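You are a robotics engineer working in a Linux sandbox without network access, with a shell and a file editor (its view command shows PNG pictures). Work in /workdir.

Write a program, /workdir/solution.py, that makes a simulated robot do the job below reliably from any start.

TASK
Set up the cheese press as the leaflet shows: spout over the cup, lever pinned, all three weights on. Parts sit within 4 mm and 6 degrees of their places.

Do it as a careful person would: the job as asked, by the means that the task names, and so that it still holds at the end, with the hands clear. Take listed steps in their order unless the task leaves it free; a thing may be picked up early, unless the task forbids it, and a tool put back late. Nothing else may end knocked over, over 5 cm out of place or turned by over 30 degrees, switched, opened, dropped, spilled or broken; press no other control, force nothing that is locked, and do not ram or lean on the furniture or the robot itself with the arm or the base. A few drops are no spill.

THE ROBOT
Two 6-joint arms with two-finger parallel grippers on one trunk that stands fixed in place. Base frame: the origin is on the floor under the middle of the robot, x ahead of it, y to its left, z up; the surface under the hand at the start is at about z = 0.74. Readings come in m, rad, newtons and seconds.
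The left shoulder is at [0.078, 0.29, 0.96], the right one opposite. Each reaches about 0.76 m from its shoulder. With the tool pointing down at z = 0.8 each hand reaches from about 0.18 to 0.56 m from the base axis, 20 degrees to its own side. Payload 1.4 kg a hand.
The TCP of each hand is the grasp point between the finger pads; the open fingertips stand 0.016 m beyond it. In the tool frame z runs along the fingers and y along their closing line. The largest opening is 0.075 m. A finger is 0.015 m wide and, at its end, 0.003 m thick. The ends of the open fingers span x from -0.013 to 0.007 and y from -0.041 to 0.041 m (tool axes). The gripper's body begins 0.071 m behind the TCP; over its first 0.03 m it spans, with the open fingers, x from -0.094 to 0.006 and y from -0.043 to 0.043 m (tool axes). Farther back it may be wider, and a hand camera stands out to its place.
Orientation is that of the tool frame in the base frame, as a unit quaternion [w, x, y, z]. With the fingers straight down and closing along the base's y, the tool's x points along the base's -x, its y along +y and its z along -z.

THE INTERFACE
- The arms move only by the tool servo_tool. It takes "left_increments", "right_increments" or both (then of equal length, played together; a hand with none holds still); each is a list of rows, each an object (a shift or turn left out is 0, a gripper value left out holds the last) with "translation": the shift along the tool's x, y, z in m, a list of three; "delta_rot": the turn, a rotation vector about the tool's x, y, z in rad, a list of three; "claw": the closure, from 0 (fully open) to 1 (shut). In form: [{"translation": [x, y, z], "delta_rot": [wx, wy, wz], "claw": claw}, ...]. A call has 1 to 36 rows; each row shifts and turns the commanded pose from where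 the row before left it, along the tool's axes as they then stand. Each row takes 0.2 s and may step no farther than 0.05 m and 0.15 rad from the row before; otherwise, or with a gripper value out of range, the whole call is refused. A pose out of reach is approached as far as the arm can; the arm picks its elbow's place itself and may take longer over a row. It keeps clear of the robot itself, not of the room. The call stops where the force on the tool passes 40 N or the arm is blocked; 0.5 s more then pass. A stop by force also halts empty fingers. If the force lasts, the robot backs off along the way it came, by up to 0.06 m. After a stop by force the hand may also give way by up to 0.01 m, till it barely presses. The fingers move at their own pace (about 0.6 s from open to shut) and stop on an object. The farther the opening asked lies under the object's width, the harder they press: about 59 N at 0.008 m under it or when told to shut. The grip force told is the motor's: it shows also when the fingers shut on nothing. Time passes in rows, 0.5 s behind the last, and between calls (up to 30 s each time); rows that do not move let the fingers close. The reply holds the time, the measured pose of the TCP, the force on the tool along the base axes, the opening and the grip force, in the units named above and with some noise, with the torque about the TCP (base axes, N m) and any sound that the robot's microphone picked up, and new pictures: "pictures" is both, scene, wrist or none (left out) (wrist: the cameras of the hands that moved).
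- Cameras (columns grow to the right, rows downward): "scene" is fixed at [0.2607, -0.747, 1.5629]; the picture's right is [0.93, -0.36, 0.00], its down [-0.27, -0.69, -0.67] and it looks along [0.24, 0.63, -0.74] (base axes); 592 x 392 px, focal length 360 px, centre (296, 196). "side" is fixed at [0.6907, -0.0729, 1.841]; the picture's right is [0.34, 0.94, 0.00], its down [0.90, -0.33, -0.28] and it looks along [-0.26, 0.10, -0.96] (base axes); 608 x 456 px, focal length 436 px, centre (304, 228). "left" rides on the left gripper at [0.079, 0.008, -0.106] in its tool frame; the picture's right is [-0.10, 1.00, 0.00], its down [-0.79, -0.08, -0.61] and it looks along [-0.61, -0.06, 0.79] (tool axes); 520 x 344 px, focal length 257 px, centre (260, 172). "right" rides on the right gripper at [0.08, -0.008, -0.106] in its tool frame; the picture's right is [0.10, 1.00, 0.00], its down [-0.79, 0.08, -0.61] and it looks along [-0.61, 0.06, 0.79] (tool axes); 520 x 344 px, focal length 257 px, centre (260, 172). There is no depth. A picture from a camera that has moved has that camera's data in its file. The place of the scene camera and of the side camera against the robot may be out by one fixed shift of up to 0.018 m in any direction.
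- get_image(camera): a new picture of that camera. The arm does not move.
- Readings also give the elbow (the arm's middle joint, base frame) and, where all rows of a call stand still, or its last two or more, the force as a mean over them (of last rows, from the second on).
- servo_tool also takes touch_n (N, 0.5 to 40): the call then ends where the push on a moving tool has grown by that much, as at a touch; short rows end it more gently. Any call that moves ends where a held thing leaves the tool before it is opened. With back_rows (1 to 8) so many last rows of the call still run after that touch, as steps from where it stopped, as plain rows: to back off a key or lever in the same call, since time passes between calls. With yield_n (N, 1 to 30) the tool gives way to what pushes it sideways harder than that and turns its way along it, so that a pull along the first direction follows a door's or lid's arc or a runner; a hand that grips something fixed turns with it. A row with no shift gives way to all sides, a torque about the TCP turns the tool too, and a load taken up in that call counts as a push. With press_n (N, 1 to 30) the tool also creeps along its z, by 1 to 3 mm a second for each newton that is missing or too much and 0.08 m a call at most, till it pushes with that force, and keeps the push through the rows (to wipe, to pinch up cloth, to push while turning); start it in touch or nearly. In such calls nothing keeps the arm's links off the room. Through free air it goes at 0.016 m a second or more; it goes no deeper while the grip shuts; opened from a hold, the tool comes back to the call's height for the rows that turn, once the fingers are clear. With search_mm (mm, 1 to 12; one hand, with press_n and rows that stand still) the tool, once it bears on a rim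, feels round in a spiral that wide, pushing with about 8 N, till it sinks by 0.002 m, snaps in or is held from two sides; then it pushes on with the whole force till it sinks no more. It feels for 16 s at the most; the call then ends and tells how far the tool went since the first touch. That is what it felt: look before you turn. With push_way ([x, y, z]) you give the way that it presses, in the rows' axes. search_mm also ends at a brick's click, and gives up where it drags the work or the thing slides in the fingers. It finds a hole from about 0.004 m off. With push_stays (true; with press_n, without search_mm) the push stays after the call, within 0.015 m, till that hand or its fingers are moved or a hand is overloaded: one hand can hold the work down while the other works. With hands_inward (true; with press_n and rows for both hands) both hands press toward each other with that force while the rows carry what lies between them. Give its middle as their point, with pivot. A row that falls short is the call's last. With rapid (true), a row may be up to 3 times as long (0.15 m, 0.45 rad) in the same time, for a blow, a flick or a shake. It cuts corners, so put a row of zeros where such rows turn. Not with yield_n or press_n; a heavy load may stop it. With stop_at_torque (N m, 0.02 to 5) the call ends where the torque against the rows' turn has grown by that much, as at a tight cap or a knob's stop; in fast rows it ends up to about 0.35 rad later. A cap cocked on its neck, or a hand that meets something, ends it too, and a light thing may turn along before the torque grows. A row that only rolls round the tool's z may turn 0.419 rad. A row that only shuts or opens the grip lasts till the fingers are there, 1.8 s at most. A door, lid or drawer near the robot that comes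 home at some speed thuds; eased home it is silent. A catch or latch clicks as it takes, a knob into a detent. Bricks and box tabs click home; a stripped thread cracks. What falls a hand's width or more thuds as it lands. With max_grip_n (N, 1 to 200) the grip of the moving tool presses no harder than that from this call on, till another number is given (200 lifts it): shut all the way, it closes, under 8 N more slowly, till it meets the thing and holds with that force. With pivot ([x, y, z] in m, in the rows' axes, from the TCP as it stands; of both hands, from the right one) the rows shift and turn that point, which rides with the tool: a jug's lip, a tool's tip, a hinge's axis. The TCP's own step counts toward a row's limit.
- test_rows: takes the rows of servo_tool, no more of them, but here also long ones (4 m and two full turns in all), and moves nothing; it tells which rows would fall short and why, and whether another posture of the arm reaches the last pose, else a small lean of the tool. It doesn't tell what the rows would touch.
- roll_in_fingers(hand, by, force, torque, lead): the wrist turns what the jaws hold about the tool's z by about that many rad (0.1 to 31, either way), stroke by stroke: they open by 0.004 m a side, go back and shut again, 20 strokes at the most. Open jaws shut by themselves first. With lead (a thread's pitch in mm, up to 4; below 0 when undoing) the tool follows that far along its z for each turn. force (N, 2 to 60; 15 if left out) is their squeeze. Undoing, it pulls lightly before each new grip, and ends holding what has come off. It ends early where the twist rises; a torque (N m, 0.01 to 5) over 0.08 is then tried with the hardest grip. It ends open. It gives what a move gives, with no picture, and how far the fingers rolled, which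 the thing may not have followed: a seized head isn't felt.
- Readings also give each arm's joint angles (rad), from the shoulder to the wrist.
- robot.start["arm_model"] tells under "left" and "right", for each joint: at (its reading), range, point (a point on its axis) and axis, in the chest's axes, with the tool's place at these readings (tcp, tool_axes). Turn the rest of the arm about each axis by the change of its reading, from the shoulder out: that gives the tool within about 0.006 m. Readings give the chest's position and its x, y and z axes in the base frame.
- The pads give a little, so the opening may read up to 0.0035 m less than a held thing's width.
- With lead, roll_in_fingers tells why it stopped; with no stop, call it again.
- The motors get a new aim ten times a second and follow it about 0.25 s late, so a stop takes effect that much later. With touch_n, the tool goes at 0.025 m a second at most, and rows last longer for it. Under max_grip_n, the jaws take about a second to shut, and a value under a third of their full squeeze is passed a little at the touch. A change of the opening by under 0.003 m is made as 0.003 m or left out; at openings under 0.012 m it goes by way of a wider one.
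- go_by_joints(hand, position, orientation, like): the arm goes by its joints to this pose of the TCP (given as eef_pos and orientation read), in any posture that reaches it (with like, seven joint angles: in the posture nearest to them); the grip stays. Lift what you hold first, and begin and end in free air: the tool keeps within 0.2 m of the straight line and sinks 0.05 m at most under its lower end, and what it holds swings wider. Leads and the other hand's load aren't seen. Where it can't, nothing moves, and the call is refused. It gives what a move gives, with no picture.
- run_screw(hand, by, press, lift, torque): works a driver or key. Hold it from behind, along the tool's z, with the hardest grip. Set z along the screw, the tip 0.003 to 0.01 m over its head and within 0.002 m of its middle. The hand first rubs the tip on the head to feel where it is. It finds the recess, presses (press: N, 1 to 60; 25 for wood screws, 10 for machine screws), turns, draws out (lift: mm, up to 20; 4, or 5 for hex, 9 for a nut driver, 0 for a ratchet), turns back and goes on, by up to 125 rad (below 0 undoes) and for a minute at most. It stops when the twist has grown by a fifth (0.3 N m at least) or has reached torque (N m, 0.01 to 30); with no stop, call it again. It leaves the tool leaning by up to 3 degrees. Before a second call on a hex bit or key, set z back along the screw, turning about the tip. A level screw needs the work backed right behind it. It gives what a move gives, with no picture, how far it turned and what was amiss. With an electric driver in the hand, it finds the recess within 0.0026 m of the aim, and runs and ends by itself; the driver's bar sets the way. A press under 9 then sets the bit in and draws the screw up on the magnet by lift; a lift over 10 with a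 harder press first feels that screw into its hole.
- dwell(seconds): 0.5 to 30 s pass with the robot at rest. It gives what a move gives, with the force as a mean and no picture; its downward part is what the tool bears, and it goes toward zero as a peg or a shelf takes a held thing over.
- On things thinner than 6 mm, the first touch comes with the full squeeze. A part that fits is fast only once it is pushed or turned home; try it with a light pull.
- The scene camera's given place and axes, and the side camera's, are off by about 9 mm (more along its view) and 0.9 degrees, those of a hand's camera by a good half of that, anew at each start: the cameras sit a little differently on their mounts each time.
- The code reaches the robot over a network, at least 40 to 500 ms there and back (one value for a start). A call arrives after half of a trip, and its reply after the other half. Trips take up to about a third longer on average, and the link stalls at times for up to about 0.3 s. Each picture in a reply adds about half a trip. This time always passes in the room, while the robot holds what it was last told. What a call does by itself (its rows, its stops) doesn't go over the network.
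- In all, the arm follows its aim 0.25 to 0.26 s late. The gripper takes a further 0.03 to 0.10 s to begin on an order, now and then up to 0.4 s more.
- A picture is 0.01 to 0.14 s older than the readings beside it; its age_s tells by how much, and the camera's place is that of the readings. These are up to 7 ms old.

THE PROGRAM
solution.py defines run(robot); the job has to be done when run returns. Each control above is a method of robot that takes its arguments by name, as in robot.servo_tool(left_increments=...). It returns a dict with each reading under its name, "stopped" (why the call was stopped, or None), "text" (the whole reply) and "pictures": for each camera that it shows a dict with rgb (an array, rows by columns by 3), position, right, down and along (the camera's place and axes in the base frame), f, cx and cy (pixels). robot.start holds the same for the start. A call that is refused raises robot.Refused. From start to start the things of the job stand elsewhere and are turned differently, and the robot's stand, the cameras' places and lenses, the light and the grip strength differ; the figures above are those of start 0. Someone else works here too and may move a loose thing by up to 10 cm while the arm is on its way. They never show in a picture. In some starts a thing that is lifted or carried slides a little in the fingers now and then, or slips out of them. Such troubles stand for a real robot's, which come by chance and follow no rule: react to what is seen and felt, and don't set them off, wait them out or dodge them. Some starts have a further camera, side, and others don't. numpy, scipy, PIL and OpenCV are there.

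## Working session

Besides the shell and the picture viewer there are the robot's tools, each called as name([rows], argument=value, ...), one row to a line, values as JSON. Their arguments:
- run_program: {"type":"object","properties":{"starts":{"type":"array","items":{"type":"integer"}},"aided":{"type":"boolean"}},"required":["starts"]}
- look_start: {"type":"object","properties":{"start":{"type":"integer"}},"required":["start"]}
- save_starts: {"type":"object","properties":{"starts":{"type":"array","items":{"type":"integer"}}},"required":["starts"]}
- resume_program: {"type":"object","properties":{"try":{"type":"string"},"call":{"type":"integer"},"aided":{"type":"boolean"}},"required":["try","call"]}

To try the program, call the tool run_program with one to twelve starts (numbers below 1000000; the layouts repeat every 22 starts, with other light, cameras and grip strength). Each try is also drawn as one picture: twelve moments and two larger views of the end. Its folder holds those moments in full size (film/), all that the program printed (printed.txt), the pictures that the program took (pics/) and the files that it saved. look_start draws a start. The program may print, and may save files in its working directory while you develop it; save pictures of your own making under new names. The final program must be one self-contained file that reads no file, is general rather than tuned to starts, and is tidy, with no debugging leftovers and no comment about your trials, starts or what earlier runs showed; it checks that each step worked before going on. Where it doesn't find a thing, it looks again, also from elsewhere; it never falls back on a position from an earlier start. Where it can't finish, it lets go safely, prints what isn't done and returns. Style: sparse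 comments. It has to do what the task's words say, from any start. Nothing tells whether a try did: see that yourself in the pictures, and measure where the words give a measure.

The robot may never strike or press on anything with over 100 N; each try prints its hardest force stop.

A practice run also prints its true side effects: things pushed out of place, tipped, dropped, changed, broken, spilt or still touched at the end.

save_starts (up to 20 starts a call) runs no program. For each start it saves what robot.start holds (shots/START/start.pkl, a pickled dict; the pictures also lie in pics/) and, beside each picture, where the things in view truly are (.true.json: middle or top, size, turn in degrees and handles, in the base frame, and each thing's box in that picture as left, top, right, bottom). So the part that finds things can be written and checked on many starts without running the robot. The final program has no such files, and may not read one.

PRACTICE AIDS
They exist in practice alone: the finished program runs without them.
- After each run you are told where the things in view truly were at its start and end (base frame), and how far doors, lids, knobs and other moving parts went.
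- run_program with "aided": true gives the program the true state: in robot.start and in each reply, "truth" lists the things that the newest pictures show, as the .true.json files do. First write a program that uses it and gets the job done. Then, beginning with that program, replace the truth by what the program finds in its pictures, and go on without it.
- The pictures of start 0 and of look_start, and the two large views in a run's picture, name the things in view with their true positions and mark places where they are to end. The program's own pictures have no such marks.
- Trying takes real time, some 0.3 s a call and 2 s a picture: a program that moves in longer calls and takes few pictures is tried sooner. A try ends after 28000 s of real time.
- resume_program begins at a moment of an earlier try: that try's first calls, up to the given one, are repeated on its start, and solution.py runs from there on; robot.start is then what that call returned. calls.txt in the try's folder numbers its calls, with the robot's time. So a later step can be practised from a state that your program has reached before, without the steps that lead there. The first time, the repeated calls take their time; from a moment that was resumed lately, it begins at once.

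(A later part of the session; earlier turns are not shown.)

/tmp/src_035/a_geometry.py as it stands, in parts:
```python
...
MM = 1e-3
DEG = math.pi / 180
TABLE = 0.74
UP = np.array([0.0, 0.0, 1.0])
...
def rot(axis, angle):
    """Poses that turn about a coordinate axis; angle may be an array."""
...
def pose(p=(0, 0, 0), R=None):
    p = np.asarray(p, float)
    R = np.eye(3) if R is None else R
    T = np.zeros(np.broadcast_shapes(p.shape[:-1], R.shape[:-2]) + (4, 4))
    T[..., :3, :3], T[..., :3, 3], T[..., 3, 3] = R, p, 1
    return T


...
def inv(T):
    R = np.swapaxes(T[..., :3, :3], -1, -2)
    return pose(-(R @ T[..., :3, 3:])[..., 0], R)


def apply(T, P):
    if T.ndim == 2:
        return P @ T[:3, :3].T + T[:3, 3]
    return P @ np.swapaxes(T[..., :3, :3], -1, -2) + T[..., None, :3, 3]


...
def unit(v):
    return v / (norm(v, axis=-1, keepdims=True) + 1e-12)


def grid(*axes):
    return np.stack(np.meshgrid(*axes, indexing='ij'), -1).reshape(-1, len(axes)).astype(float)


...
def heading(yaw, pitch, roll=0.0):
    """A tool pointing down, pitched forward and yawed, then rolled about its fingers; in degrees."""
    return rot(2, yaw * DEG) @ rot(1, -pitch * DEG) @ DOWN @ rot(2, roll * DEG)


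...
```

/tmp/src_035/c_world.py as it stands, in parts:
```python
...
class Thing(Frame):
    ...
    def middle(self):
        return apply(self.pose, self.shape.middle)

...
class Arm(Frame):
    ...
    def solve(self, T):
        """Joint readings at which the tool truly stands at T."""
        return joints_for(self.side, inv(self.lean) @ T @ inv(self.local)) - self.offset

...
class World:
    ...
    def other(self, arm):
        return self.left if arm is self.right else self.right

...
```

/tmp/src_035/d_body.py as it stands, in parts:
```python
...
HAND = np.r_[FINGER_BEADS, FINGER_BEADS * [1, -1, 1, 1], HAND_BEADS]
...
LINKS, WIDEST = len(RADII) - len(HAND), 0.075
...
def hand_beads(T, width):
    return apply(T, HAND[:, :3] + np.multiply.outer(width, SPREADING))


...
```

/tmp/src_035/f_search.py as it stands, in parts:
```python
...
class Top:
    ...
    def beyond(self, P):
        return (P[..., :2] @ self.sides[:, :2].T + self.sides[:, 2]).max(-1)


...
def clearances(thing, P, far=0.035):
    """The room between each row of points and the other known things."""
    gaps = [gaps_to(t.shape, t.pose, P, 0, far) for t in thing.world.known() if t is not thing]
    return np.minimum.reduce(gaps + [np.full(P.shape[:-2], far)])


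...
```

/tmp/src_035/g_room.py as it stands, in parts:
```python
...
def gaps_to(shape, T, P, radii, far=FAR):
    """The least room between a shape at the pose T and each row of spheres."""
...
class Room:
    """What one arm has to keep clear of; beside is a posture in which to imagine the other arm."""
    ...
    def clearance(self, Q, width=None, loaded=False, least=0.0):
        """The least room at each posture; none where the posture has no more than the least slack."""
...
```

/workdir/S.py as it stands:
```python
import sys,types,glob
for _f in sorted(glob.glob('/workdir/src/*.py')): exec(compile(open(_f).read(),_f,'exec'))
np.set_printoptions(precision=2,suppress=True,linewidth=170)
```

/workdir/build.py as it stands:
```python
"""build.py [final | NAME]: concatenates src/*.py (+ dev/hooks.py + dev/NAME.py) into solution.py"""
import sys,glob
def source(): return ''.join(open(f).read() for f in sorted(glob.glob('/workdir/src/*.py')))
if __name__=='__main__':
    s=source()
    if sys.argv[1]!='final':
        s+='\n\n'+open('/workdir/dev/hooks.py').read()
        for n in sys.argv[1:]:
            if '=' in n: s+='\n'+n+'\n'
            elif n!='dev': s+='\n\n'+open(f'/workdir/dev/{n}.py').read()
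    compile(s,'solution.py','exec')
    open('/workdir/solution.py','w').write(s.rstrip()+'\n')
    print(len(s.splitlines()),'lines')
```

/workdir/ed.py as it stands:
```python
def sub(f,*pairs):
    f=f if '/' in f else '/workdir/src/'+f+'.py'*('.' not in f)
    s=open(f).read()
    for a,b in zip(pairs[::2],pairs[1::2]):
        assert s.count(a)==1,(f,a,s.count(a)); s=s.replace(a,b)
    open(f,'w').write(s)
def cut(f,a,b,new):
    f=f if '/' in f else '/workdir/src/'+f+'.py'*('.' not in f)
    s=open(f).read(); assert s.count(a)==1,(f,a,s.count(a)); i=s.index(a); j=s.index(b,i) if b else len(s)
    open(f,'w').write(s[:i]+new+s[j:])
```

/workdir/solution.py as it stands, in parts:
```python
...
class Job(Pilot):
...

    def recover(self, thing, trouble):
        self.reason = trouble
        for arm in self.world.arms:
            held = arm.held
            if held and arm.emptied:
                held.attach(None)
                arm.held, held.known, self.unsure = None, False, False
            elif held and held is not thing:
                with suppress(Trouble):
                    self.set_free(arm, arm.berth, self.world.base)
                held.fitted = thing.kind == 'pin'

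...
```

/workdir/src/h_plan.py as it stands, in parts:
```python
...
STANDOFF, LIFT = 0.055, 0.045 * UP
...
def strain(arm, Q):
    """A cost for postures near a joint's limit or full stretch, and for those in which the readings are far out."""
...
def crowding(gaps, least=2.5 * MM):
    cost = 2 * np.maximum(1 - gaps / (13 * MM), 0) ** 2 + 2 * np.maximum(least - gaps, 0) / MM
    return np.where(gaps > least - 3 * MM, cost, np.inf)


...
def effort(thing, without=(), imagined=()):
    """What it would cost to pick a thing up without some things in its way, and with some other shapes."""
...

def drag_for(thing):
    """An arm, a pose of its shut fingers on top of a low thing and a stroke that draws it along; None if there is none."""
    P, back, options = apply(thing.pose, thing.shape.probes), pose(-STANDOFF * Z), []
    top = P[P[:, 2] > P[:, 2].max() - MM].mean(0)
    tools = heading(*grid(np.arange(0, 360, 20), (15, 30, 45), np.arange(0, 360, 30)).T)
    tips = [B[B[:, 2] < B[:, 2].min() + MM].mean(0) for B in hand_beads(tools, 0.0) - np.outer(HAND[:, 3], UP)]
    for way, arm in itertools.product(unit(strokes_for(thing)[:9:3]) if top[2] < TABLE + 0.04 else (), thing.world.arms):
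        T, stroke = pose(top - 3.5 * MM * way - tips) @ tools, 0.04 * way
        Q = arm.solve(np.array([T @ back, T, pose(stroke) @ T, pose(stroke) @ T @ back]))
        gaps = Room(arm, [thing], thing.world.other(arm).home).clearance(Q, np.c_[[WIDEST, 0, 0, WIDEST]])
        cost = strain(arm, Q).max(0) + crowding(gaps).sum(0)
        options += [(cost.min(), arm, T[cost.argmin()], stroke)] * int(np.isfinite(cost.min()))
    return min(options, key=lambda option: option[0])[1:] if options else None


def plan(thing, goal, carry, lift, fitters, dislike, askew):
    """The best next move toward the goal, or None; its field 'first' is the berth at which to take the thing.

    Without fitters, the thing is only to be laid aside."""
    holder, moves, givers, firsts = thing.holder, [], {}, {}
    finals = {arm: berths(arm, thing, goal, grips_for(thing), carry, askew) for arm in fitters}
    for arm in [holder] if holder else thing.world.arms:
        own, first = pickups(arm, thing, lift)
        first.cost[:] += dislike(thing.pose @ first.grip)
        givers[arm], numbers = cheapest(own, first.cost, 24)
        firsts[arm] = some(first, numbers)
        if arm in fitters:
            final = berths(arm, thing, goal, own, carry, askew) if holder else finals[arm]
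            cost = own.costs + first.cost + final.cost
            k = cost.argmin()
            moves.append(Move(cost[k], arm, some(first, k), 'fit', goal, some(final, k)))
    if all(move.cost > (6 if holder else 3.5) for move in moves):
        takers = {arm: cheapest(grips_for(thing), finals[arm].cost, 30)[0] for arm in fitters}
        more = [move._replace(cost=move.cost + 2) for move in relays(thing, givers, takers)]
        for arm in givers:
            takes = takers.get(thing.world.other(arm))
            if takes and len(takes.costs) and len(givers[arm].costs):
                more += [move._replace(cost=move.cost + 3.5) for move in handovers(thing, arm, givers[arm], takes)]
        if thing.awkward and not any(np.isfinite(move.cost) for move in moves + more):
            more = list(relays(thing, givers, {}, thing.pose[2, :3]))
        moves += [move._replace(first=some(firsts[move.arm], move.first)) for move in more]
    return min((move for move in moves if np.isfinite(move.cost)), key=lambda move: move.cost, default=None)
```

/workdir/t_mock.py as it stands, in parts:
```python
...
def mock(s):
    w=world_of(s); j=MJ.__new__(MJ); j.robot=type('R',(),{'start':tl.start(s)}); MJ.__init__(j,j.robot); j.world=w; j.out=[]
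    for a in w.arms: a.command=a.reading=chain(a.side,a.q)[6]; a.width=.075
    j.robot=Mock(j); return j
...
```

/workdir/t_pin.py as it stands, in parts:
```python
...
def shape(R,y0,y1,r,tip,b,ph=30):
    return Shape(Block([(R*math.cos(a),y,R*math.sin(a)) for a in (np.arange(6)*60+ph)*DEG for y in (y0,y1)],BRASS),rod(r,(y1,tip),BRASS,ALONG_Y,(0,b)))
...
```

```bash
cd /workdir && for s in 217 195; do echo == $s; sed -n '/WEDGE/,/STEP cup/p' runs/038_start$s/log.txt | grep -v "travel" | cut -c1-170; done
```

```text
== 217
  43  103.5 WEDGE -194.56247479597664 -32.532072132636316 50.2307992264297
  45  119.2     look l bas:75(-3.1 -2.7 -0.0) lea:81 mol:96(-2.6 -0.4 -0.5) pan:88(-5.1 -3.4 -0.4) pos:69(-1.3 -1.7 0.0) pin:63(-4.0 -2.1 0.0) 
  46  121.3     grip left 0.0 -> 0.0 mm 38 N 
  47  123.0       glide l off [-0.6  0.9  0.4 -1.2  5.2  1.3] lead [ 1.1 -0.8  0. ] F [0.  0.7 0.5] 
  48  128.5       glide l off [-1.3  0.5 -2.2  6.  -0.1  0.7] lead [ 1.5 -0.9  0.6] F [-4.1  2.2  0.7] 
  49  130.6       glide l off [-0.2 -2.1  0.6  2.6 -3.5 -3.5] lead [ 1.5 -0.9  0.6] F [ 0.2 -0.1 -0.4] 
  50  132.1     grip left 75.0 -> 74.7 mm 0 N 
  50  132.1   SEEK pin
  52  138.2     look l bas:81(-3.3 -2.2 -0.0) lea:98 pan:79(-5.0 -2.9 -0.4) cup:75(-2.9 -4.1 -0.1) 
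  52  138.2   find pin False [422.  150.4 749. ] tilt 0  0.63 [2.0s]
  54  142.8     look l bas:79(-3.3 -2.2 -0.0) lea:99 cup:65(-3.2 -4.2 -0.1) 
  54  142.8   find pin True [422.6  93.8 749. ] tilt 0 (-2.4 -12.2 0.0) 0.68 
  54  142.8 WEDGE -136.36052774326444 -62.710474995278545 -2.5289321071451654
  54  142.8 STEP pin(aside)
  54  142.8   plan None 
  54  142.8   plan None 
  54  142.8   DRAG pin [422.6  93.8 749. ]
  54  142.8   DRAGGED False [422.6  93.8 749. ] (-2.4 -12.2 0.0) 
  54  142.8   TROUBLE pin: no way to grip it
  54  142.8   SEEK pin
  56  154.8     look l bas:81(-3.0 -1.9 -0.1) mol:98(-2.5 0.3 -0.5) pan:69(-4.7 -2.5 -0.4) fol:77(-2.6 -3.5 -0.3) cup:51(-3.1 -3.7 -0.2) wei:95(-1.3 -2.9 -0.5) 
  56  154.8   find pin True [421.9 104.3 749. ] tilt 0 (-3.1 -1.7 -0.0) 0.67 
  56  154.8   plan None 
  56  154.8   plan None 
  56  154.8   DRAG pin [421.9 104.3 749. ]
  58  163.1     look l bas:74(-3.1 -1.9 0.1) lea:90 pos:74(-1.2 -1.6 -0.1) pin:47(-3.0 -1.4 -0.0) 
  59  165.1     grip left 0.0 -> 0.0 mm 37 N 
  60  166.8       glide l off [ 0.3  1.9  0.4 -2.9  4.4  5.8] lead [ 1.3  0.  -0.5] F [-1.3  0.9 -0.3] 
  61  167.9       glide l off [ 1.6  0.   0.2  3.2 -2.9  3.8] lead [ 1.  -0.2 -0.1] F [ 1.3 -0.1  0.1] 
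  62  169.0       glide l off [-1.2 -0.1 -1.1 -0.  -3.1 -0.5] lead [ 2.  -0.   0.4] F [ 1.2 -1.2 -1. ] 
  63  170.0       glide l off [-1.4 -0.  -1.1  0.5 -0.4 -0.3] lead [ 2.8 -0.3  1.2] F [-0.8  0.   0.2] 
  64  171.1       glide l off [ 0.9 -0.4  0.4  0.3 -2.6 -0.2] lead [ 2.  -0.4  0.9] F [-1.1  0.5  0.1] 
  65  175.4       shove F [array([ 1.5, -1.3,  0.2])] 
  66  177.3       glide l off [ 1.1 -0.3  1.7 -1.7  2.6 -0.7] lead [ 2.  -0.4  0.9] F [ 1.4 -0.9 -0.5] 
  67  178.8     grip left 75.0 -> 75.0 mm 0 N 
  67  178.8   SEEK pin
  69  184.3     look l bas:83(-3.0 -1.7 0.1) lea:93 mol:90(-3.0 -0.4 -0.4) pan:95(-4.5 -2.6 -0.4) cup:73(-3.1 -3.5 -0.2) 
  69  184.3   find pin False [422.  104.7 748.9] tilt 0  0.47 [2.2s]
  71  192.2     look l bas:82(-3.0 -1.8 0.1) lea:97 mol:81(-3.2 -0.4 -0.4) pan:70(-4.3 -2.5 -0.4) 
  71  192.2   find pin True [407.9 133.4 749. ] tilt 0 (-3.1 -1.6 -0.0) 0.69 
  71  192.2   DRAGGED True [407.9 133.4 749. ] (-3.1 -1.6 -0.0) [4.1s]
  71  192.2   plan pin: relay cost 3.1 left (0.432 0.135 0.760) pitch 0 
  71  192.2   TAKE pin left
  73  197.1     look l bas:77(-3.0 -1.7 0.1) lea:98 mol:93(-3.1 -0.2 -0.4) pan:68(-4.3 -2.4 -0.4) pin:61(-3.4 -2.5 -0.0) 
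  74  199.1       glide l off [-0.3  1.6 -1.   4.1  0.  -1.6] lead [ 1.1 -0.4 -0.4] F [-2.7  2.2  0.8] 
  75  199.1     look l bas:69(-3.0 -1.7 0.1) mol:95(-3.0 -0.1 -0.4) pan:41(-4.3 -2.4 -0.4) pin:46(-3.4 -2.5 -0.0) 
  76  200.8       glide l off [ 1.2  0.1  1.5 -0.4 -3.2  6.3] lead [ 0.6  0.5 -1.5] F [-0.7 -0.3  0.5] 
  77  201.9       glide l off [-0.4 -0.1 -0.6 -3.9  4.1 -0.8] lead [ 1.   0.8 -1.1] F [-1.1  0.9  0.4] 
  78  203.2     grip left 0.0 -> 20.0 mm 49 N 
  79  205.3       glide l off [ 0.8 -0.6 -1.5 -1.1 -3.  -0.1] lead [ 0.5  1.  -0.4] F [-0.1  0.1 -1.4] 
  80  205.3     look l bas:76(-3.0 -1.7 0.2) mol:93(-3.0 -0.1 -0.4) pan:43(-4.3 -2.4 -0.4) pin:88(-3.3 -2.0 -0.2) 
  80  205.3   plan pin: relay cost 2.0 left (0.432 0.134 0.802) pitch 0 
  80  205.3   PUT_DOWN pin left
  82  210.7     look l bas?0(-3.0 -1.7 0.2) mol:84(-3.0 -0.2 -0.3) pan:67(-4.4 -2.3 -0.5) pin:74(-5.2 -0.8 0.8) 
  83  212.7       glide l off [-0.7  0.5  0.1 -3.2 -4.8  2.2] lead [1.3 0.  0.1] F [-0.2  0.2  0. ] 
  84  214.4       glide l off [-2.6 -0.7  5.4 -9.5  8.9  1.4] lead [1.3 0.  0.1] F [-2.  -2.   4.6] 
  85  215.5       glide l off [-0.4 -0.3  0.6 -0.7  1.5 -0.6] lead [1.3 0.  0.1] F [-1.3 -0.1  2.1] 
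  86  216.8     grip left 52.0 -> 52.0 mm 0 N 
  87  218.7       glide l off [0.  0.7 0.5 0.5 6.8 0.3] lead [ 1.3 -0.5 -0.2] F [ 0.9  0.6 -0.5] 
  88  218.7     look l mol:82(-3.0 -0.2 -0.4) pan:56(-4.4 -2.3 -0.5) pin:59(-4.9 -1.3 0.1) 
  88  218.7 DONE pin
  88  218.7 STEP cup
== 195
  50  143.8 WEDGE -193.25996961523177 -33.897446080093474 48.858787836123796
  53  152.9     look l bas:74(-4.3 -2.6 -0.0) lea:95 mol:97(-4.4 0.6 -0.5) pan:94(-6.5 -2.4 -0.4) pos:79(-2.6 -1.1 -0.0) pin:59(-5.3 -1.0 0.0) 
  54  154.9     grip left 0.0 -> 0.0 mm 39 N 
  55  156.5       glide l off [-0.  -0.7 -0.6  0.8  0.6  1.6] lead [0.  0.5 0.7] F [-1.4  0.   0.7] 
  56  161.8       glide l off [-0.9  2.3 -1.7  7.6 -0.  -5.3] lead [ 0.3 -0.1  1.2] F [-1.  -0.1  1.2] 
  57  163.9       glide l off [-1.1 -1.8 -0.3 -0.8  6.2 -2.6] lead [ 0.3 -0.1  1.2] F [-0.2  0.2 -0.9] 
  58  165.4     grip left 75.0 -> 74.9 mm 0 N 
  58  165.4   SEEK pin
  60  171.3     look l bas:86(-3.7 -2.3 -0.1) lea:95 pan:89(-5.9 -2.5 -0.4) fol:81(-4.2 -3.3 -0.3) cup:61(-4.4 -2.9 -0.1) 
  60  171.3   find pin False [421.4 151.2 749. ] tilt 0  0.59 [1.8s]
  62  177.3     look l bas:82(-3.7 -2.0 -0.2) mol:86(-3.9 0.6 -0.5) pan:80(-5.8 -2.3 -0.4) fol:79(-3.7 -3.1 -0.3) cup:44(-4.3 -2.6 -0.1) wei:97(-2.2 -2.8 -0.5) 
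  62  177.3   find pin True [421.  104.6 749. ] tilt 0 (-3.0 -2.4 -0.0) 0.63 
  62  177.3 WEDGE -147.20844691126123 -36.10941261977254 3.352632915731721
  62  177.3 STEP pin(aside)
  62  177.3   plan None 
  62  177.3   plan None 
  62  177.3   DRAG pin [421.  104.6 749. ]
  64  188.9     look l bas:73(-3.5 -2.1 -0.1) lea:95 mol:90(-3.8 0.7 -0.5) pos:82(-1.8 -1.0 -0.1) pin:45(-4.2 -1.2 -0.0) 
  65  190.8     grip left 0.0 -> 0.0 mm 38 N 
  66  192.5       glide l off [1.  2.  0.3 3.8 0.  4. ] lead [0.4 0.3 0.9] F [-0.8  0.9  0. ] 
  67  193.6       glide l off [ 2.  -0.3 -0.4 -3.3 -9.5  4.1] lead [-0.3  0.8  1.2] F [-0.5  0.1  0.4] 
  68  194.7       glide l off [-1.   0.3 -0.8  0.5  8.5  3.6] lead [0.2 0.8 1. ] F [-0.8  0.6 -1.9] 
  69  195.8       glide l off [ 0.5 -0.1  0.5 -0.6 -3.9 -5.6] lead [0.7 0.6 1.1] F [-1.  -0.5 -0.4] 
  70  200.3       shove F [array([ 1.4, -0.1, -0.9])] 
  71  202.2       glide l off [-0.2 -1.7  0.2  0.9 -6.3  3.6] lead [0.7 0.6 1.1] F [ 0.6 -0.4 -0.5] 
  72  203.6     grip left 75.0 -> 74.9 mm 0 N 
  72  203.6   SEEK pin
  74  208.4     look l bas:88(-3.5 -2.1 -0.1) mol:76(-3.8 0.6 -0.5) pan:71(-5.6 -2.3 -0.4) pos:84(-1.6 -1.3 -0.0) 
  74  208.4   find pin False [419.7 105.8 749. ] tilt 0  0.45 [2.1s]
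  76  213.3     look l bas:87(-3.5 -2.1 -0.1) mol:99(-3.8 0.6 -0.5) pan:77(-5.6 -2.4 -0.4) cup:51(-4.1 -2.7 -0.1) 
  76  213.3   find pin True [412.2 113.6 749. ] tilt 0 (-4.8 -3.4 0.0) 0.69 
  76  213.3   DRAGGED True [412.2 113.6 749. ] (-4.8 -3.4 0.0) [4.0s]
  76  213.3   plan None 
  76  213.3   plan None 
  76  213.3   DRAG pin [412.2 113.6 749. ]
  76  213.3   DRAGGED False [412.2 113.6 749. ] (-4.8 -3.4 0.0) 
  76  213.3   TROUBLE pin: no way to grip it
  76  213.3   SEEK pin
  78  218.1     look l bas:83(-3.5 -2.0 -0.1) mol:92(-3.8 0.5 -0.5) pan:88(-5.6 -2.3 -0.4) fol:73(-3.6 -3.2 -0.3) cup:61(-4.0 -2.7 -0.2) 
  78  218.1   find pin True [414.5 114.2 749. ] tilt 0 (-2.5 -2.8 -0.0) 0.61 
  78  218.1   plan None 
  78  218.1   plan None 
  78  218.1   DRAG pin [414.5 114.2 749. ]
  78  218.1   DRAGGED False [414.5 114.2 749. ] (-2.5 -2.8 -0.0) 
  78  218.1   TROUBLE pin: no way to grip it
  78  218.1   SEEK pin
  80  222.4     look l bas:87(-3.6 -2.0 -0.1) mol:86(-3.8 0.5 -0.5) pan:83(-5.6 -2.3 -0.3) fol:69(-3.5 -3.3 -0.2) cup:47(-4.0 -2.7 -0.2) 
  80  222.4   find pin True [411.9 115.2 749. ] tilt 0 (-5.1 -1.8 -0.0) 0.68 
  80  222.4   plan None 
  80  222.4   plan None 
  80  222.4   DRAG pin [411.9 115.2 749. ]
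  80  222.4   DRAGGED False [411.9 115.2 749. ] (-5.1 -1.8 -0.0) 
  80  222.4   TROUBLE pin: no way to grip it
  80  222.4 FAILED pin
  80  222.4 STEP cup
```

```bash
cd /workdir && export OMP_NUM_THREADS=1 OPENBLAS_NUM_THREADS=1 && python - <<'E'
from ed import *
cut('h_plan','def drag_for(thing):','def plan(thing, goal,','''def drag_for(thing):
    """An arm, a pose of its shut fingers on top of a low thing and a stroke that draws it clear; None if there is none."""
    world, P, back, options = thing.world, apply(thing.pose, thing.shape.probes), pose(-STANDOFF * Z), []
    top, strokes = P[P[:, 2] > P[:, 2].max() - MM].mean(0), 0.04 * rot(2, np.arange(0, 360, 20) * DEG)[:, :3, 0]
    gaps = clearances(thing, P + np.multiply.outer((0, 0.3, 1), strokes)[:, :, None], 0.08)
    gains = np.where(world.top.beyond(top + strokes) < -0.04, (gaps[1:] - gaps[0]).min(0), 0) * (top[2] < TABLE + 0.04)
    tools = heading(*grid(np.arange(0, 360, 20), (15, 30, 45), np.arange(0, 360, 30)).T)
    tips = [B[B[:, 2] < B[:, 2].min() + MM].mean(0) for B in hand_beads(tools, 0.0) - np.outer(HAND[:, 3], UP)]
    for k, arm in itertools.product(np.flatnonzero(gains > max(MM, 0.7 * gains.max())), world.arms):
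        T = pose(top - 3.5 * MM * unit(strokes[k]) - tips) @ tools
        Q = arm.solve(np.array([T @ back, T, pose(strokes[k]) @ T, pose(strokes[k]) @ T @ back]))
        room = Room(arm, [thing], world.other(arm).home).clearance(Q, np.c_[[WIDEST, 0, 0, WIDEST]])
        cost = strain(arm, Q).max(0) + crowding(room).sum(0) - 200 * gains[k]
        options += [(cost.min(), arm, T[cost.argmin()], strokes[k])] * int(np.isfinite(cost.min()))
    return min(options, key=lambda option: option[0])[1:] if options else None


''')
E
cat > t_d.py <<'E'
"""how often a part put tight against a neighbour can be gripped, raked or dragged"""
from t_mock import *
import collections
rnd=np.random.default_rng(int(sys.argv[1])); out=collections.Counter()
for n in range(int(sys.argv[2])):
    L=rnd.integers(22); j=mock(L); w=j.world
    t=w.things[rnd.choice(['pin','pin','weight 1','follower','lever','bar','cup','pan'])]
    if not t.known or abs(t.pose[2,2])<.99: continue
    d=rot(2,rnd.uniform(0,7))[:3,0]; T0=pose((*w.base.middle[:2],t.pose[2,3]))@rot(2,rnd.uniform(0,7))
    for r in np.arange(0.05,.4,.002):
        T=pose(r*d)@T0
        if gaps_to(w.base.shape,w.base.pose,apply(T,t.shape.probes),0)>.002: break
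    T=pose(rnd.uniform(0,.012)*d)@T; t.local=T
    if clearances(t,apply(T,t.shape.probes)[None])[0]<.001 or T[0,3]<.24: continue
    log=[]
    for k in range(6):
        t.awkward=True; e=effort(t); t.awkward=False
        if np.isfinite(e): log.append('grip %.1f'%e); break
        t0=time.time(); f=drag_for(t)
        if not f: log.append('NONE'); break
        log.append('drag %s'%f[0].name[0]); t.local=pose(.4*f[2])@t.local
    if len(log)>1 or 'NONE' in log: print(L,t.name,(inv(w.base.pose)@T)[:2,3]*1e3,T[:2,3],log,flush=True)
    out[log[-1][:4],len(log)>1]+=1
print(out)
E
(python t_d.py 0 150 > /tmp/d0.txt 2>&1 & python t_d.py 1 150 > /tmp/d1.txt 2>&1; wait); cat /tmp/d0.txt /tmp/d1.txt
```

```text
9 follower [ 34.05 102.54] [0.62 0.09] ['NONE']
16 follower [ -9.74 105.63] [ 0.75 -0.01] ['NONE']
1 pin [ 88.57 121.6 ] [0.69 0.05] ['NONE']
18 follower [113.34 126.71] [0.7  0.02] ['NONE']
19 weight 1 [ 61.3  -32.02] [ 0.44 -0.1 ] ['NONE']
1 weight 1 [-37.89  16.46] [0.58 0.16] ['NONE']
9 follower [-28.17 102.68] [0.61 0.15] ['NONE']
4 pin [175.33  40.72] [ 0.57 -0.12] ['drag r', 'drag r', 'drag r', 'drag r', 'drag r', 'NONE']
19 pin [30.49 94.35] [ 0.57 -0.07] ['drag r', 'drag r', 'drag r', 'drag r', 'drag r', 'drag r']
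7 pin [-75.14  98.17] [0.64 0.2 ] ['NONE']
15 pin [158.39  31.17] [ 0.63 -0.02] ['NONE']
16 weight 1 [-51.16 -44.19] [0.61 0.05] ['NONE']
18 follower [-24.53 108.24] [0.7  0.16] ['NONE']
13 pan [-186.71  120.43] [0.76 0.18] ['NONE']
16 weight 1 [-58.89 -21.41] [0.63 0.06] ['NONE']
9 pin [170.81  62.74] [ 0.61 -0.05] ['drag r', 'drag r', 'drag r', 'drag r', 'NONE']
21 weight 1 [-51.04 -19.91] [0.52 0.07] ['NONE']
20 pin [161.38  58.43] [ 0.65 -0.02] ['drag r', 'drag r', 'drag r', 'drag r', 'NONE']
5 pin [ 91.13 109.47] [ 0.6  -0.12] ['drag r', 'drag r', 'drag r', 'drag r', 'NONE']
11 pin [-65.59 114.19] [0.65 0.13] ['NONE']
19 pin [55.98 87.94] [ 0.56 -0.1 ] ['NONE']
20 follower [-20.09 109.3 ] [0.73 0.15] ['NONE']
21 pin [-46.57 125.63] [0.67 0.06] ['NONE']
4 weight 1 [-66.84 -92.35] [0.43 0.13] ['NONE']
9 pin [151.18 -18.38] [ 0.52 -0.05] ['drag r', 'drag r', 'grip 3.9']
16 lever [-104.19  108.97] [0.76 0.09] ['NONE']
13 follower [-123.9   127.82] [0.76 0.11] ['NONE']
4 pin [-18.52 115.63] [0.64 0.08] ['NONE']
18 pin [154.01  77.56] [ 0.65 -0.02] ['drag r', 'drag r', 'drag r', 'grip 14.1']
20 pin [-49.97  79.86] [0.7  0.19] ['NONE']
20 weight 1 [-42.67  10.64] [0.63 0.19] ['NONE']
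15 weight 1 [-52.4  -2. ] [0.59 0.19] ['NONE']
21 lever [76.52 96.24] [ 0.63 -0.06] ['NONE']
15 weight 1 [ 67.   -88.96] [0.5  0.07] ['drag r', 'grip 10.8']
12 pin [ 8.25 87.36] [0.67 0.11] ['NONE']
20 weight 1 [ 63.15 -70.38] [0.54 0.1 ] ['NONE']
13 follower [173.71  93.3 ] [ 0.73 -0.18] ['NONE']
6 weight 1 [-53.15 -33.17] [0.54 0.11] ['NONE']
20 pin [-116.18  113.74] [0.75 0.25] ['NONE']
2 cup [-26.17 115.87] [0.72 0.04] ['NONE']
Counter({('grip', False): 48, ('NONE', False): 32, ('NONE', True): 4, ('grip', True): 3, ('drag', True): 1})
17 weight 1 [36.22 10.48] [0.52 0.05] ['NONE']
15 pin [-72.38 110.51] [0.7  0.22] ['NONE']
10 bar [ 41.52 163.25] [0.72 0.08] ['NONE']
1 pin [112.86 128.07] [0.7  0.02] ['NONE']
13 weight 1 [-2.91 27.07] [ 0.66 -0.01] ['NONE']
18 cup [-90.8  116.68] [0.71 0.22] ['NONE']
19 cup [-67.15 111.49] [0.59 0.03] ['drag l', 'grip 15.7']
12 follower [-17.5  104.43] [0.69 0.13] ['NONE']
19 weight 1 [41.66 -1.15] [ 0.47 -0.08] ['NONE']
20 lever [167.32 189.54] [ 0.78 -0.04] ['NONE']
16 weight 1 [13.52 25.73] [ 0.67 -0.02] ['NONE']
21 pin [-121.8   122.47] [0.67 0.13] ['NONE']
9 weight 1 [50.52 -8.87] [0.51 0.05] ['NONE']
12 pin [-154.42   -4.04] [0.59 0.28] ['drag l', 'grip 4.4']
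12 pin [-57.83  82.83] [0.67 0.18] ['NONE']
16 pin [159.52  41.93] [ 0.67 -0.17] ['NONE']
0 pin [-155.45   15.66] [0.51 0.23] ['drag l', 'grip 3.6']
7 follower [-62.32 108.85] [0.66 0.19] ['drag l', 'NONE']
0 weight 1 [-54.05 -50.13] [0.44 0.13] ['NONE']
3 pin [-71.01  78.56] [0.6  0.23] ['NONE']
1 follower [21.25 99.04] [0.66 0.11] ['drag l', 'NONE']
12 cup [-86.27 119.1 ] [0.71 0.2 ] ['NONE']
10 weight 1 [ 2.92 19.4 ] [0.58 0.13] ['NONE']
20 follower [-156.37  125.23] [0.76 0.29] ['NONE']
2 pin [111.15 126.26] [ 0.73 -0.1 ] ['NONE']
10 pin [-104.79  131.  ] [0.7  0.23] ['NONE']
1 weight 1 [45.52 -6.37] [0.56 0.08] ['NONE']
21 cup [-67.25 116.68] [0.66 0.08] ['NONE']
6 weight 1 [-19.29  15.23] [0.59 0.07] ['NONE']
8 pin [-68.58  82.36] [0.58 0.2 ] ['NONE']
17 pin [145.4  -71.96] [ 0.43 -0.06] ['drag r', 'grip 3.9']
20 pin [127.18 121.5 ] [0.72 0.01] ['NONE']
11 cup [-51.28 119.8 ] [0.66 0.11] ['NONE']
21 pin [-88.27 125.37] [0.67 0.1 ] ['NONE']
20 weight 1 [-28.01  23.54] [0.65 0.17] ['NONE']
20 weight 1 [-43.06   6.87] [0.63 0.19] ['NONE']
8 weight 1 [ 57.02 -15.76] [0.48 0.07] ['NONE']
12 weight 1 [34.7  7.2] [0.59 0.09] ['NONE']
18 follower [-38.15 108.39] [0.7  0.17] ['NONE']
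13 weight 1 [-30.9   12.69] [0.65 0.02] ['NONE']
9 follower [ 52.91 103.6 ] [0.63 0.07] ['NONE']
21 pin [-112.15  102.92] [0.65 0.12] ['NONE']
12 pin [55.06 85.85] [0.67 0.06] ['NONE']
8 weight 1 [-50.65 -26.97] [0.47 0.18] ['NONE']
6 pin [-62.03  91.78] [0.66 0.12] ['NONE']
1 bar [-95.39 137.39] [0.69 0.23] ['NONE']
Counter({('grip', False): 56, ('NONE', False): 40, ('grip', True): 4, ('NONE', True): 2})
```

```bash
cd /workdir && python build.py dev wedge UPTO=1 && awk 'length>127' src/*.py
```

```text
3036 lines
```

run_program(starts=[217,195,173,129], aided=true)

```text
start 217: the program ran to its end; ended at 247 s after 111 calls; force stops 0; side effects: none; picture: runs/039_start217/film.png
truly, at the start (base frame, m): cheese press base middle [0.444, -0.04, 0.844], turned -90.0 degrees; whey cup middle [0.274, 0.053, 0.757], turned -58.0 degrees; drip pan middle [0.334, 0.294, 0.75], turned 171.0 degrees; curd mold middle [0.526, 0.334, 0.77], turned 116.0 degrees; follower middle [0.244, -0.105, 0.757], turned -151.0 degrees; guide post middle [0.529, -0.219, 0.831], turned -45.0 degrees; cross bar middle [0.371, -0.397, 0.749], turned -89.0 degrees; plunger middle [0.583, -0.368, 0.78], turned -39.0 degrees; press lever middle [0.426, -0.362, 0.75], turned -90.0 degrees; pivot pin middle [0.426, 0.152, 0.749], turned 95.0 degrees; weight spindle middle [0.642, -0.529, 0.78], turned 103.0 degrees; iron weight middle [0.284, -0.244, 0.748], turned -97.0 degrees; iron weight middle [0.338, -0.58, 0.748], turned 120.0 degrees; iron weight middle [0.28, -0.355, 0.748], turned 92.0 degrees
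truly, at the end (base frame, m): cheese press base middle [0.443, -0.04, 0.844], turned -90.0 degrees; whey cup middle [0.362, -0.042, 0.763], turned -1.0 degrees; drip pan middle [0.334, 0.294, 0.75], turned 171.0 degrees; curd mold middle [0.526, 0.334, 0.77], turned 116.0 degrees; follower middle [0.244, -0.105, 0.757], turned -151.0 degrees; guide post middle [0.529, -0.219, 0.831], turned -45.0 degrees; cross bar middle [0.371, -0.397, 0.749], turned -89.0 degrees; plunger middle [0.583, -0.368, 0.78], turned -39.0 degrees; press lever middle [0.426, -0.362, 0.75], turned -90.0 degrees; pivot pin middle [0.373, 0.435, 0.749], turned 120.0 degrees; weight spindle middle [0.642, -0.529, 0.78], turned 103.0 degrees; iron weight middle [0.284, -0.244, 0.748], turned -97.0 degrees; iron weight middle [0.338, -0.58, 0.748], turned 120.0 degrees; iron weight middle [0.28, -0.355, 0.748], turned 92.0 degrees; leaflet middle [0.743, -0.025, 0.873], turned -104.0 degrees

start 195: the program ran to its end; ended at 275 s after 121 calls; force stops 0; side effects: none; picture: runs/039_start195/film.png
truly, at the start (base frame, m): cheese press base middle [0.444, -0.04, 0.844], turned -90.0 degrees; whey cup middle [0.274, 0.053, 0.757], turned -58.0 degrees; drip pan middle [0.334, 0.294, 0.75], turned 171.0 degrees; curd mold middle [0.526, 0.334, 0.77], turned 116.0 degrees; follower middle [0.244, -0.105, 0.757], turned -151.0 degrees; guide post middle [0.529, -0.219, 0.831], turned -45.0 degrees; cross bar middle [0.371, -0.397, 0.749], turned -89.0 degrees; plunger middle [0.583, -0.368, 0.78], turned -39.0 degrees; press lever middle [0.426, -0.362, 0.75], turned -90.0 degrees; pivot pin middle [0.426, 0.152, 0.749], turned 95.0 degrees; weight spindle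 middle [0.642, -0.529, 0.78], turned 103.0 degrees; iron weight middle [0.284, -0.244, 0.748], turned -97.0 degrees; iron weight middle [0.338, -0.58, 0.748], turned 120.0 degrees; iron weight middle [0.28, -0.355, 0.748], turned 92.0 degrees
truly, at the end (base frame, m): cheese press base middle [0.444, -0.04, 0.844], turned -90.0 degrees; whey cup middle [0.36, -0.04, 0.763], turned 7.0 degrees; drip pan middle [0.334, 0.294, 0.75], turned 171.0 degrees; curd mold middle [0.526, 0.334, 0.77], turned 116.0 degrees; follower middle [0.244, -0.105, 0.757], turned -151.0 degrees; guide post middle [0.529, -0.219, 0.831], turned -45.0 degrees; cross bar middle [0.371, -0.397, 0.749], turned -89.0 degrees; plunger middle [0.583, -0.368, 0.78], turned -39.0 degrees; press lever middle [0.426, -0.362, 0.75], turned -90.0 degrees; pivot pin middle [0.335, 0.437, 0.749], turned 120.0 degrees; weight spindle middle [0.642, -0.529, 0.78], turned 103.0 degrees; iron weight middle [0.284, -0.244, 0.748], turned -97.0 degrees; iron weight middle [0.338, -0.58, 0.748], turned 120.0 degrees; iron weight middle [0.28, -0.355, 0.748], turned 92.0 degrees; leaflet middle [0.743, -0.025, 0.873], turned -104.0 degrees

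start 173: the program ran to its end; ended at 251 s after 113 calls; force stops 0; side effects: none; picture: runs/039_start173/film.png
truly, at the start (base frame, m): cheese press base middle [0.444, -0.04, 0.844], turned -90.0 degrees; whey cup middle [0.274, 0.053, 0.757], turned -58.0 degrees; drip pan middle [0.334, 0.294, 0.75], turned 171.0 degrees; curd mold middle [0.526, 0.334, 0.77], turned 116.0 degrees; follower middle [0.244, -0.105, 0.757], turned -151.0 degrees; guide post middle [0.529, -0.219, 0.831], turned -45.0 degrees; cross bar middle [0.371, -0.397, 0.749], turned -89.0 degrees; plunger middle [0.583, -0.368, 0.78], turned -39.0 degrees; press lever middle [0.426, -0.362, 0.75], turned -90.0 degrees; pivot pin middle [0.426, 0.152, 0.749], turned 95.0 degrees; weight spindle middle [0.642, -0.529, 0.78], turned 103.0 degrees; iron weight middle [0.284, -0.244, 0.748], turned -97.0 degrees; iron weight middle [0.338, -0.58, 0.748], turned 120.0 degrees; iron weight middle [0.28, -0.355, 0.748], turned 92.0 degrees
truly, at the end (base frame, m): cheese press base middle [0.444, -0.04, 0.844], turned -90.0 degrees; whey cup middle [0.361, -0.04, 0.763], turned 1.0 degrees; drip pan middle [0.334, 0.294, 0.75], turned 171.0 degrees; curd mold middle [0.526, 0.334, 0.77], turned 116.0 degrees; follower middle [0.244, -0.105, 0.757], turned -151.0 degrees; guide post middle [0.529, -0.219, 0.831], turned -45.0 degrees; cross bar middle [0.371, -0.397, 0.749], turned -89.0 degrees; plunger middle [0.583, -0.368, 0.78], turned -39.0 degrees; press lever middle [0.426, -0.362, 0.75], turned -90.0 degrees; pivot pin middle [0.458, 0.193, 0.749], turned 139.0 degrees; weight spindle middle [0.642, -0.529, 0.78], turned 103.0 degrees; iron weight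 middle [0.284, -0.244, 0.748], turned -97.0 degrees; iron weight middle [0.338, -0.58, 0.748], turned 120.0 degrees; iron weight middle [0.28, -0.355, 0.748], turned 92.0 degrees; leaflet middle [0.743, -0.025, 0.873], turned -104.0 degrees

start 129: the program ran to its end; ended at 233 s after 110 calls; force stops 0; side effects: none; picture: runs/039_start129/film.png
truly, at the start (base frame, m): cheese press base middle [0.444, -0.04, 0.844], turned -90.0 degrees; whey cup middle [0.274, 0.053, 0.757], turned -58.0 degrees; drip pan middle [0.334, 0.294, 0.75], turned 171.0 degrees; curd mold middle [0.526, 0.334, 0.77], turned 116.0 degrees; follower middle [0.244, -0.105, 0.757], turned -151.0 degrees; guide post middle [0.529, -0.219, 0.831], turned -45.0 degrees; cross bar middle [0.371, -0.397, 0.749], turned -89.0 degrees; plunger middle [0.583, -0.368, 0.78], turned -39.0 degrees; press lever middle [0.426, -0.362, 0.75], turned -90.0 degrees; pivot pin middle [0.426, 0.152, 0.749], turned 95.0 degrees; weight spindle middle [0.642, -0.529, 0.78], turned 103.0 degrees; iron weight middle [0.284, -0.244, 0.748], turned -97.0 degrees; iron weight middle [0.338, -0.58, 0.748], turned 120.0 degrees; iron weight middle [0.28, -0.355, 0.748], turned 92.0 degrees
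truly, at the end (base frame, m): cheese press base middle [0.443, -0.04, 0.844], turned -90.0 degrees; whey cup middle [0.36, -0.039, 0.763], turned 1.0 degrees; drip pan middle [0.334, 0.294, 0.75], turned 171.0 degrees; curd mold middle [0.526, 0.334, 0.77], turned 116.0 degrees; follower middle [0.244, -0.105, 0.757], turned -151.0 degrees; guide post middle [0.529, -0.219, 0.831], turned -45.0 degrees; cross bar middle [0.371, -0.397, 0.749], turned -89.0 degrees; plunger middle [0.583, -0.368, 0.78], turned -39.0 degrees; press lever middle [0.426, -0.362, 0.75], turned -90.0 degrees; pivot pin middle [0.372, 0.432, 0.749], turned 120.0 degrees; weight spindle middle [0.642, -0.529, 0.78], turned 103.0 degrees; iron weight middle [0.284, -0.244, 0.748], turned -97.0 degrees; iron weight middle [0.338, -0.58, 0.748], turned 120.0 degrees; iron weight middle [0.28, -0.355, 0.748], turned 92.0 degrees; leaflet middle [0.743, -0.025, 0.873], turned -104.0 degrees
```

```bash
cd /workdir && for s in 217 195 173 129; do echo == $s; sed -n '/WEDGE/,/STEP cup/p' runs/039_start$s/log.txt | grep "WEDGE\|DRAG\|TROUBLE\|TAKE\|DONE\|FAILED\|!!\|shove" | cut -c1-170; done; git diff --no-index --stat /tmp/src_035 src 2>/dev/null | tail -4; diff -r /tmp/src_035 src
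```

```text
== 217
  43   99.9 WEDGE -195.91777803831457 -32.59665154229506 51.364206689448466
  55  147.5 WEDGE -146.0564291226761 -33.23681866700846 3.554949724988918
  55  147.5   DRAG pin [424.2 103.4 749. ]
  64  170.9       shove F [array([ 2. , -0.3,  3.4])] 
  70  184.0   DRAGGED True [414.3 131.8 749. ] (-2.7 -2.2 -0.0) [3.7s]
  70  184.0   TAKE pin left
  89  212.4 DONE pin
== 195
  44  109.5 WEDGE -194.9488186581245 -32.941671765895876 50.55254292748509
  57  153.0 WEDGE -148.08540450106224 -35.262669792278146 3.418505342408493
  57  153.0   DRAG pin [423.  105.9 749. ]
  63  173.9       shove F [array([ 1.1, -1.2,  0.1])] 
  69  188.1   DRAGGED True [413.5 146.2 749. ] (-2.5 -3.8 -0.0) [3.4s]
  69  188.1   TAKE pin left
  76  201.6    !! servo_tool {'stopped': 'stopped in row 7 (left hand): the held thing left the tool; the commanded pose is now the measured one'}
  76  201.6   TROUBLE pin: stopped in row 7 (left hand): the held thing left the tool; the commanded pose is now the measured one
  80  212.7   TAKE pin left
  98  238.7 DONE pin
== 173
  43  105.3 WEDGE -194.70582236624966 -31.842415579189264 50.36325934923033
  56  146.9 WEDGE -147.18269476942731 -36.10400965816647 3.410137326596882
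  56  146.9   DRAG pin [422.9 106.1 749. ]
  64  168.6       shove F [array([ 1.4, -0.1, -0.8])] 
  70  182.8   DRAGGED True [417.2 119.5 749. ] (-1.8 -2.5 -0.0) [3.2s]
  71  186.6   TAKE pin right
  87  210.9 DONE pin
== 129
  43  104.1 WEDGE -194.33271606770512 -34.373741013662425 49.946264467717796
  54  143.2 WEDGE -147.87675007096917 -33.04288552570572 3.8101272099574643
  54  143.2   DRAG pin [423.1 105.3 749. ]
  63  165.5       shove F [array([ 0.8, -0.9,  0.2])] 
  69  177.5   DRAGGED True [408.6 146.9 749. ] (-5.4 -3.1 -0.0) [3.4s]
  69  177.5   TAKE pin left
  85  199.0 DONE pin
diff -r /tmp/src_035/h_plan.py src/h_plan.py
273a274,290
> def drag_for(thing):
>     """An arm, a pose of its shut fingers on top of a low thing and a stroke that draws it clear; None if there is none."""
>     world, P, back, options = thing.world, apply(thing.pose, thing.shape.probes), pose(-STANDOFF * Z), []
>     top, strokes = P[P[:, 2] > P[:, 2].max() - MM].mean(0), 0.04 * rot(2, np.arange(0, 360, 20) * DEG)[:, :3, 0]
>     gaps = clearances(thing, P + np.multiply.outer((0, 0.3, 1), strokes)[:, :, None], 0.08)
>     gains = np.where(world.top.beyond(top + strokes) < -0.04, (gaps[1:] - gaps[0]).min(0), 0) * (top[2] < TABLE + 0.04)
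>     tools = heading(*grid(np.arange(0, 360, 20), (15, 30, 45), np.arange(0, 360, 30)).T)
>     tips = [B[B[:, 2] < B[:, 2].min() + MM].mean(0) for B in hand_beads(tools, 0.0) - np.outer(HAND[:, 3], UP)]
>     for k, arm in itertools.product(np.flatnonzero(gains > max(MM, 0.7 * gains.max())), world.arms):
>         T = pose(top - 3.5 * MM * unit(strokes[k]) - tips) @ tools
>         Q = arm.solve(np.array([T @ back, T, pose(strokes[k]) @ T, pose(strokes[k]) @ T @ back]))
>         room = Room(arm, [thing], world.other(arm).home).clearance(Q, np.c_[[WIDEST, 0, 0, WIDEST]])
>         cost = strain(arm, Q).max(0) + crowding(room).sum(0) - 200 * gains[k]
>         options += [(cost.min(), arm, T[cost.argmin()], strokes[k])] * int(np.isfinite(cost.min()))
>     return min(options, key=lambda option: option[0])[1:] if options else None
> 
> 
diff -r /tmp/src_035/j_job.py src/j_job.py
474c474
<             if holder or np.isfinite(effort(thing)) or not (self.make_room(thing) or self.rake(thing)):
---
>             if holder or np.isfinite(effort(thing)) or not (self.make_room(thing) or self.rake(thing) or self.drag(thing)):
587a588,611
> 
>     def drag(self, thing):
>         """Draws a low thing out of a tight spot, under the shut fingertips; tells whether there was a way to."""
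>         found, before, back = drag_for(thing), thing.middle, pose(-STANDOFF * Z)
>         if not found:
>             return False
>         arm, T, stroke = found
>         self.park(self.world.other(arm))
>         self.travel(arm, arm.solve(T @ back), WIDEST)
>         if thing not in self.look(arm, thing, self.world.base) or norm(thing.middle - before) > 7 * MM:
>             raise Trouble('it has moved')
>         T = pose(thing.middle - before) @ T
>         self.grip(arm, 0)
>         with suppress(Trouble):
>             for above, within in ((15, 2 * MM), (5, MM)):
>                 self.bring(arm, shift(z=above) @ T, within)
>             self.shove([{arm: (pose(part * stroke) @ T, -push * UP, 0.015 * Z)} for part, push in ((0, 0), (0, 3), (1, 3))])
>         thing.known = False
>         self.glide(arm, shift(z=8) @ arm.tool @ back, 0)
>         self.grip(arm, WIDEST)
>         self.seek(thing, before)
>         if norm(thing.middle - before) < 2 * MM:
>             raise Trouble('it does not budge')
>         return True
```

```bash
cd /workdir && python - <<'E'
from ed import *
sub('j_job','''    def recover(self, thing, trouble):
''','''    def recover(self, thing, trouble):
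        print(f'Setback with the {thing.name}: {trouble}')
''')
E
python build.py final && cp solution.py dev/final_040.txt && rm -rf /tmp/src_040 && cp -r src /tmp/src_040 && python -m pyflakes solution.py 2>&1 | head; grep -n "open(\|pickle\|truth" solution.py; head -30 solution.py
```

```text
2854 lines
python3.13: No module named pyflakes
"""Assembles the cheese press with two arms, guided by the hand cameras."""
import functools
import itertools
import math
from collections import namedtuple
from contextlib import suppress

import cv2
import numpy as np
from scipy.linalg import block_diag
from scipy.sparse.csgraph import dijkstra
from scipy.spatial import ConvexHull
from scipy.spatial.distance import cdist
from scipy.spatial.transform import Rotation

MM = 1e-3
DEG = math.pi / 180
TABLE = 0.74
UP = np.array([0.0, 0.0, 1.0])
EYE = np.eye(4)
norm = np.linalg.norm


class Trouble(Exception):
    """A step did not work out."""


# ---------------------------------------------------------------- geometry

def rot(axis, angle):
```

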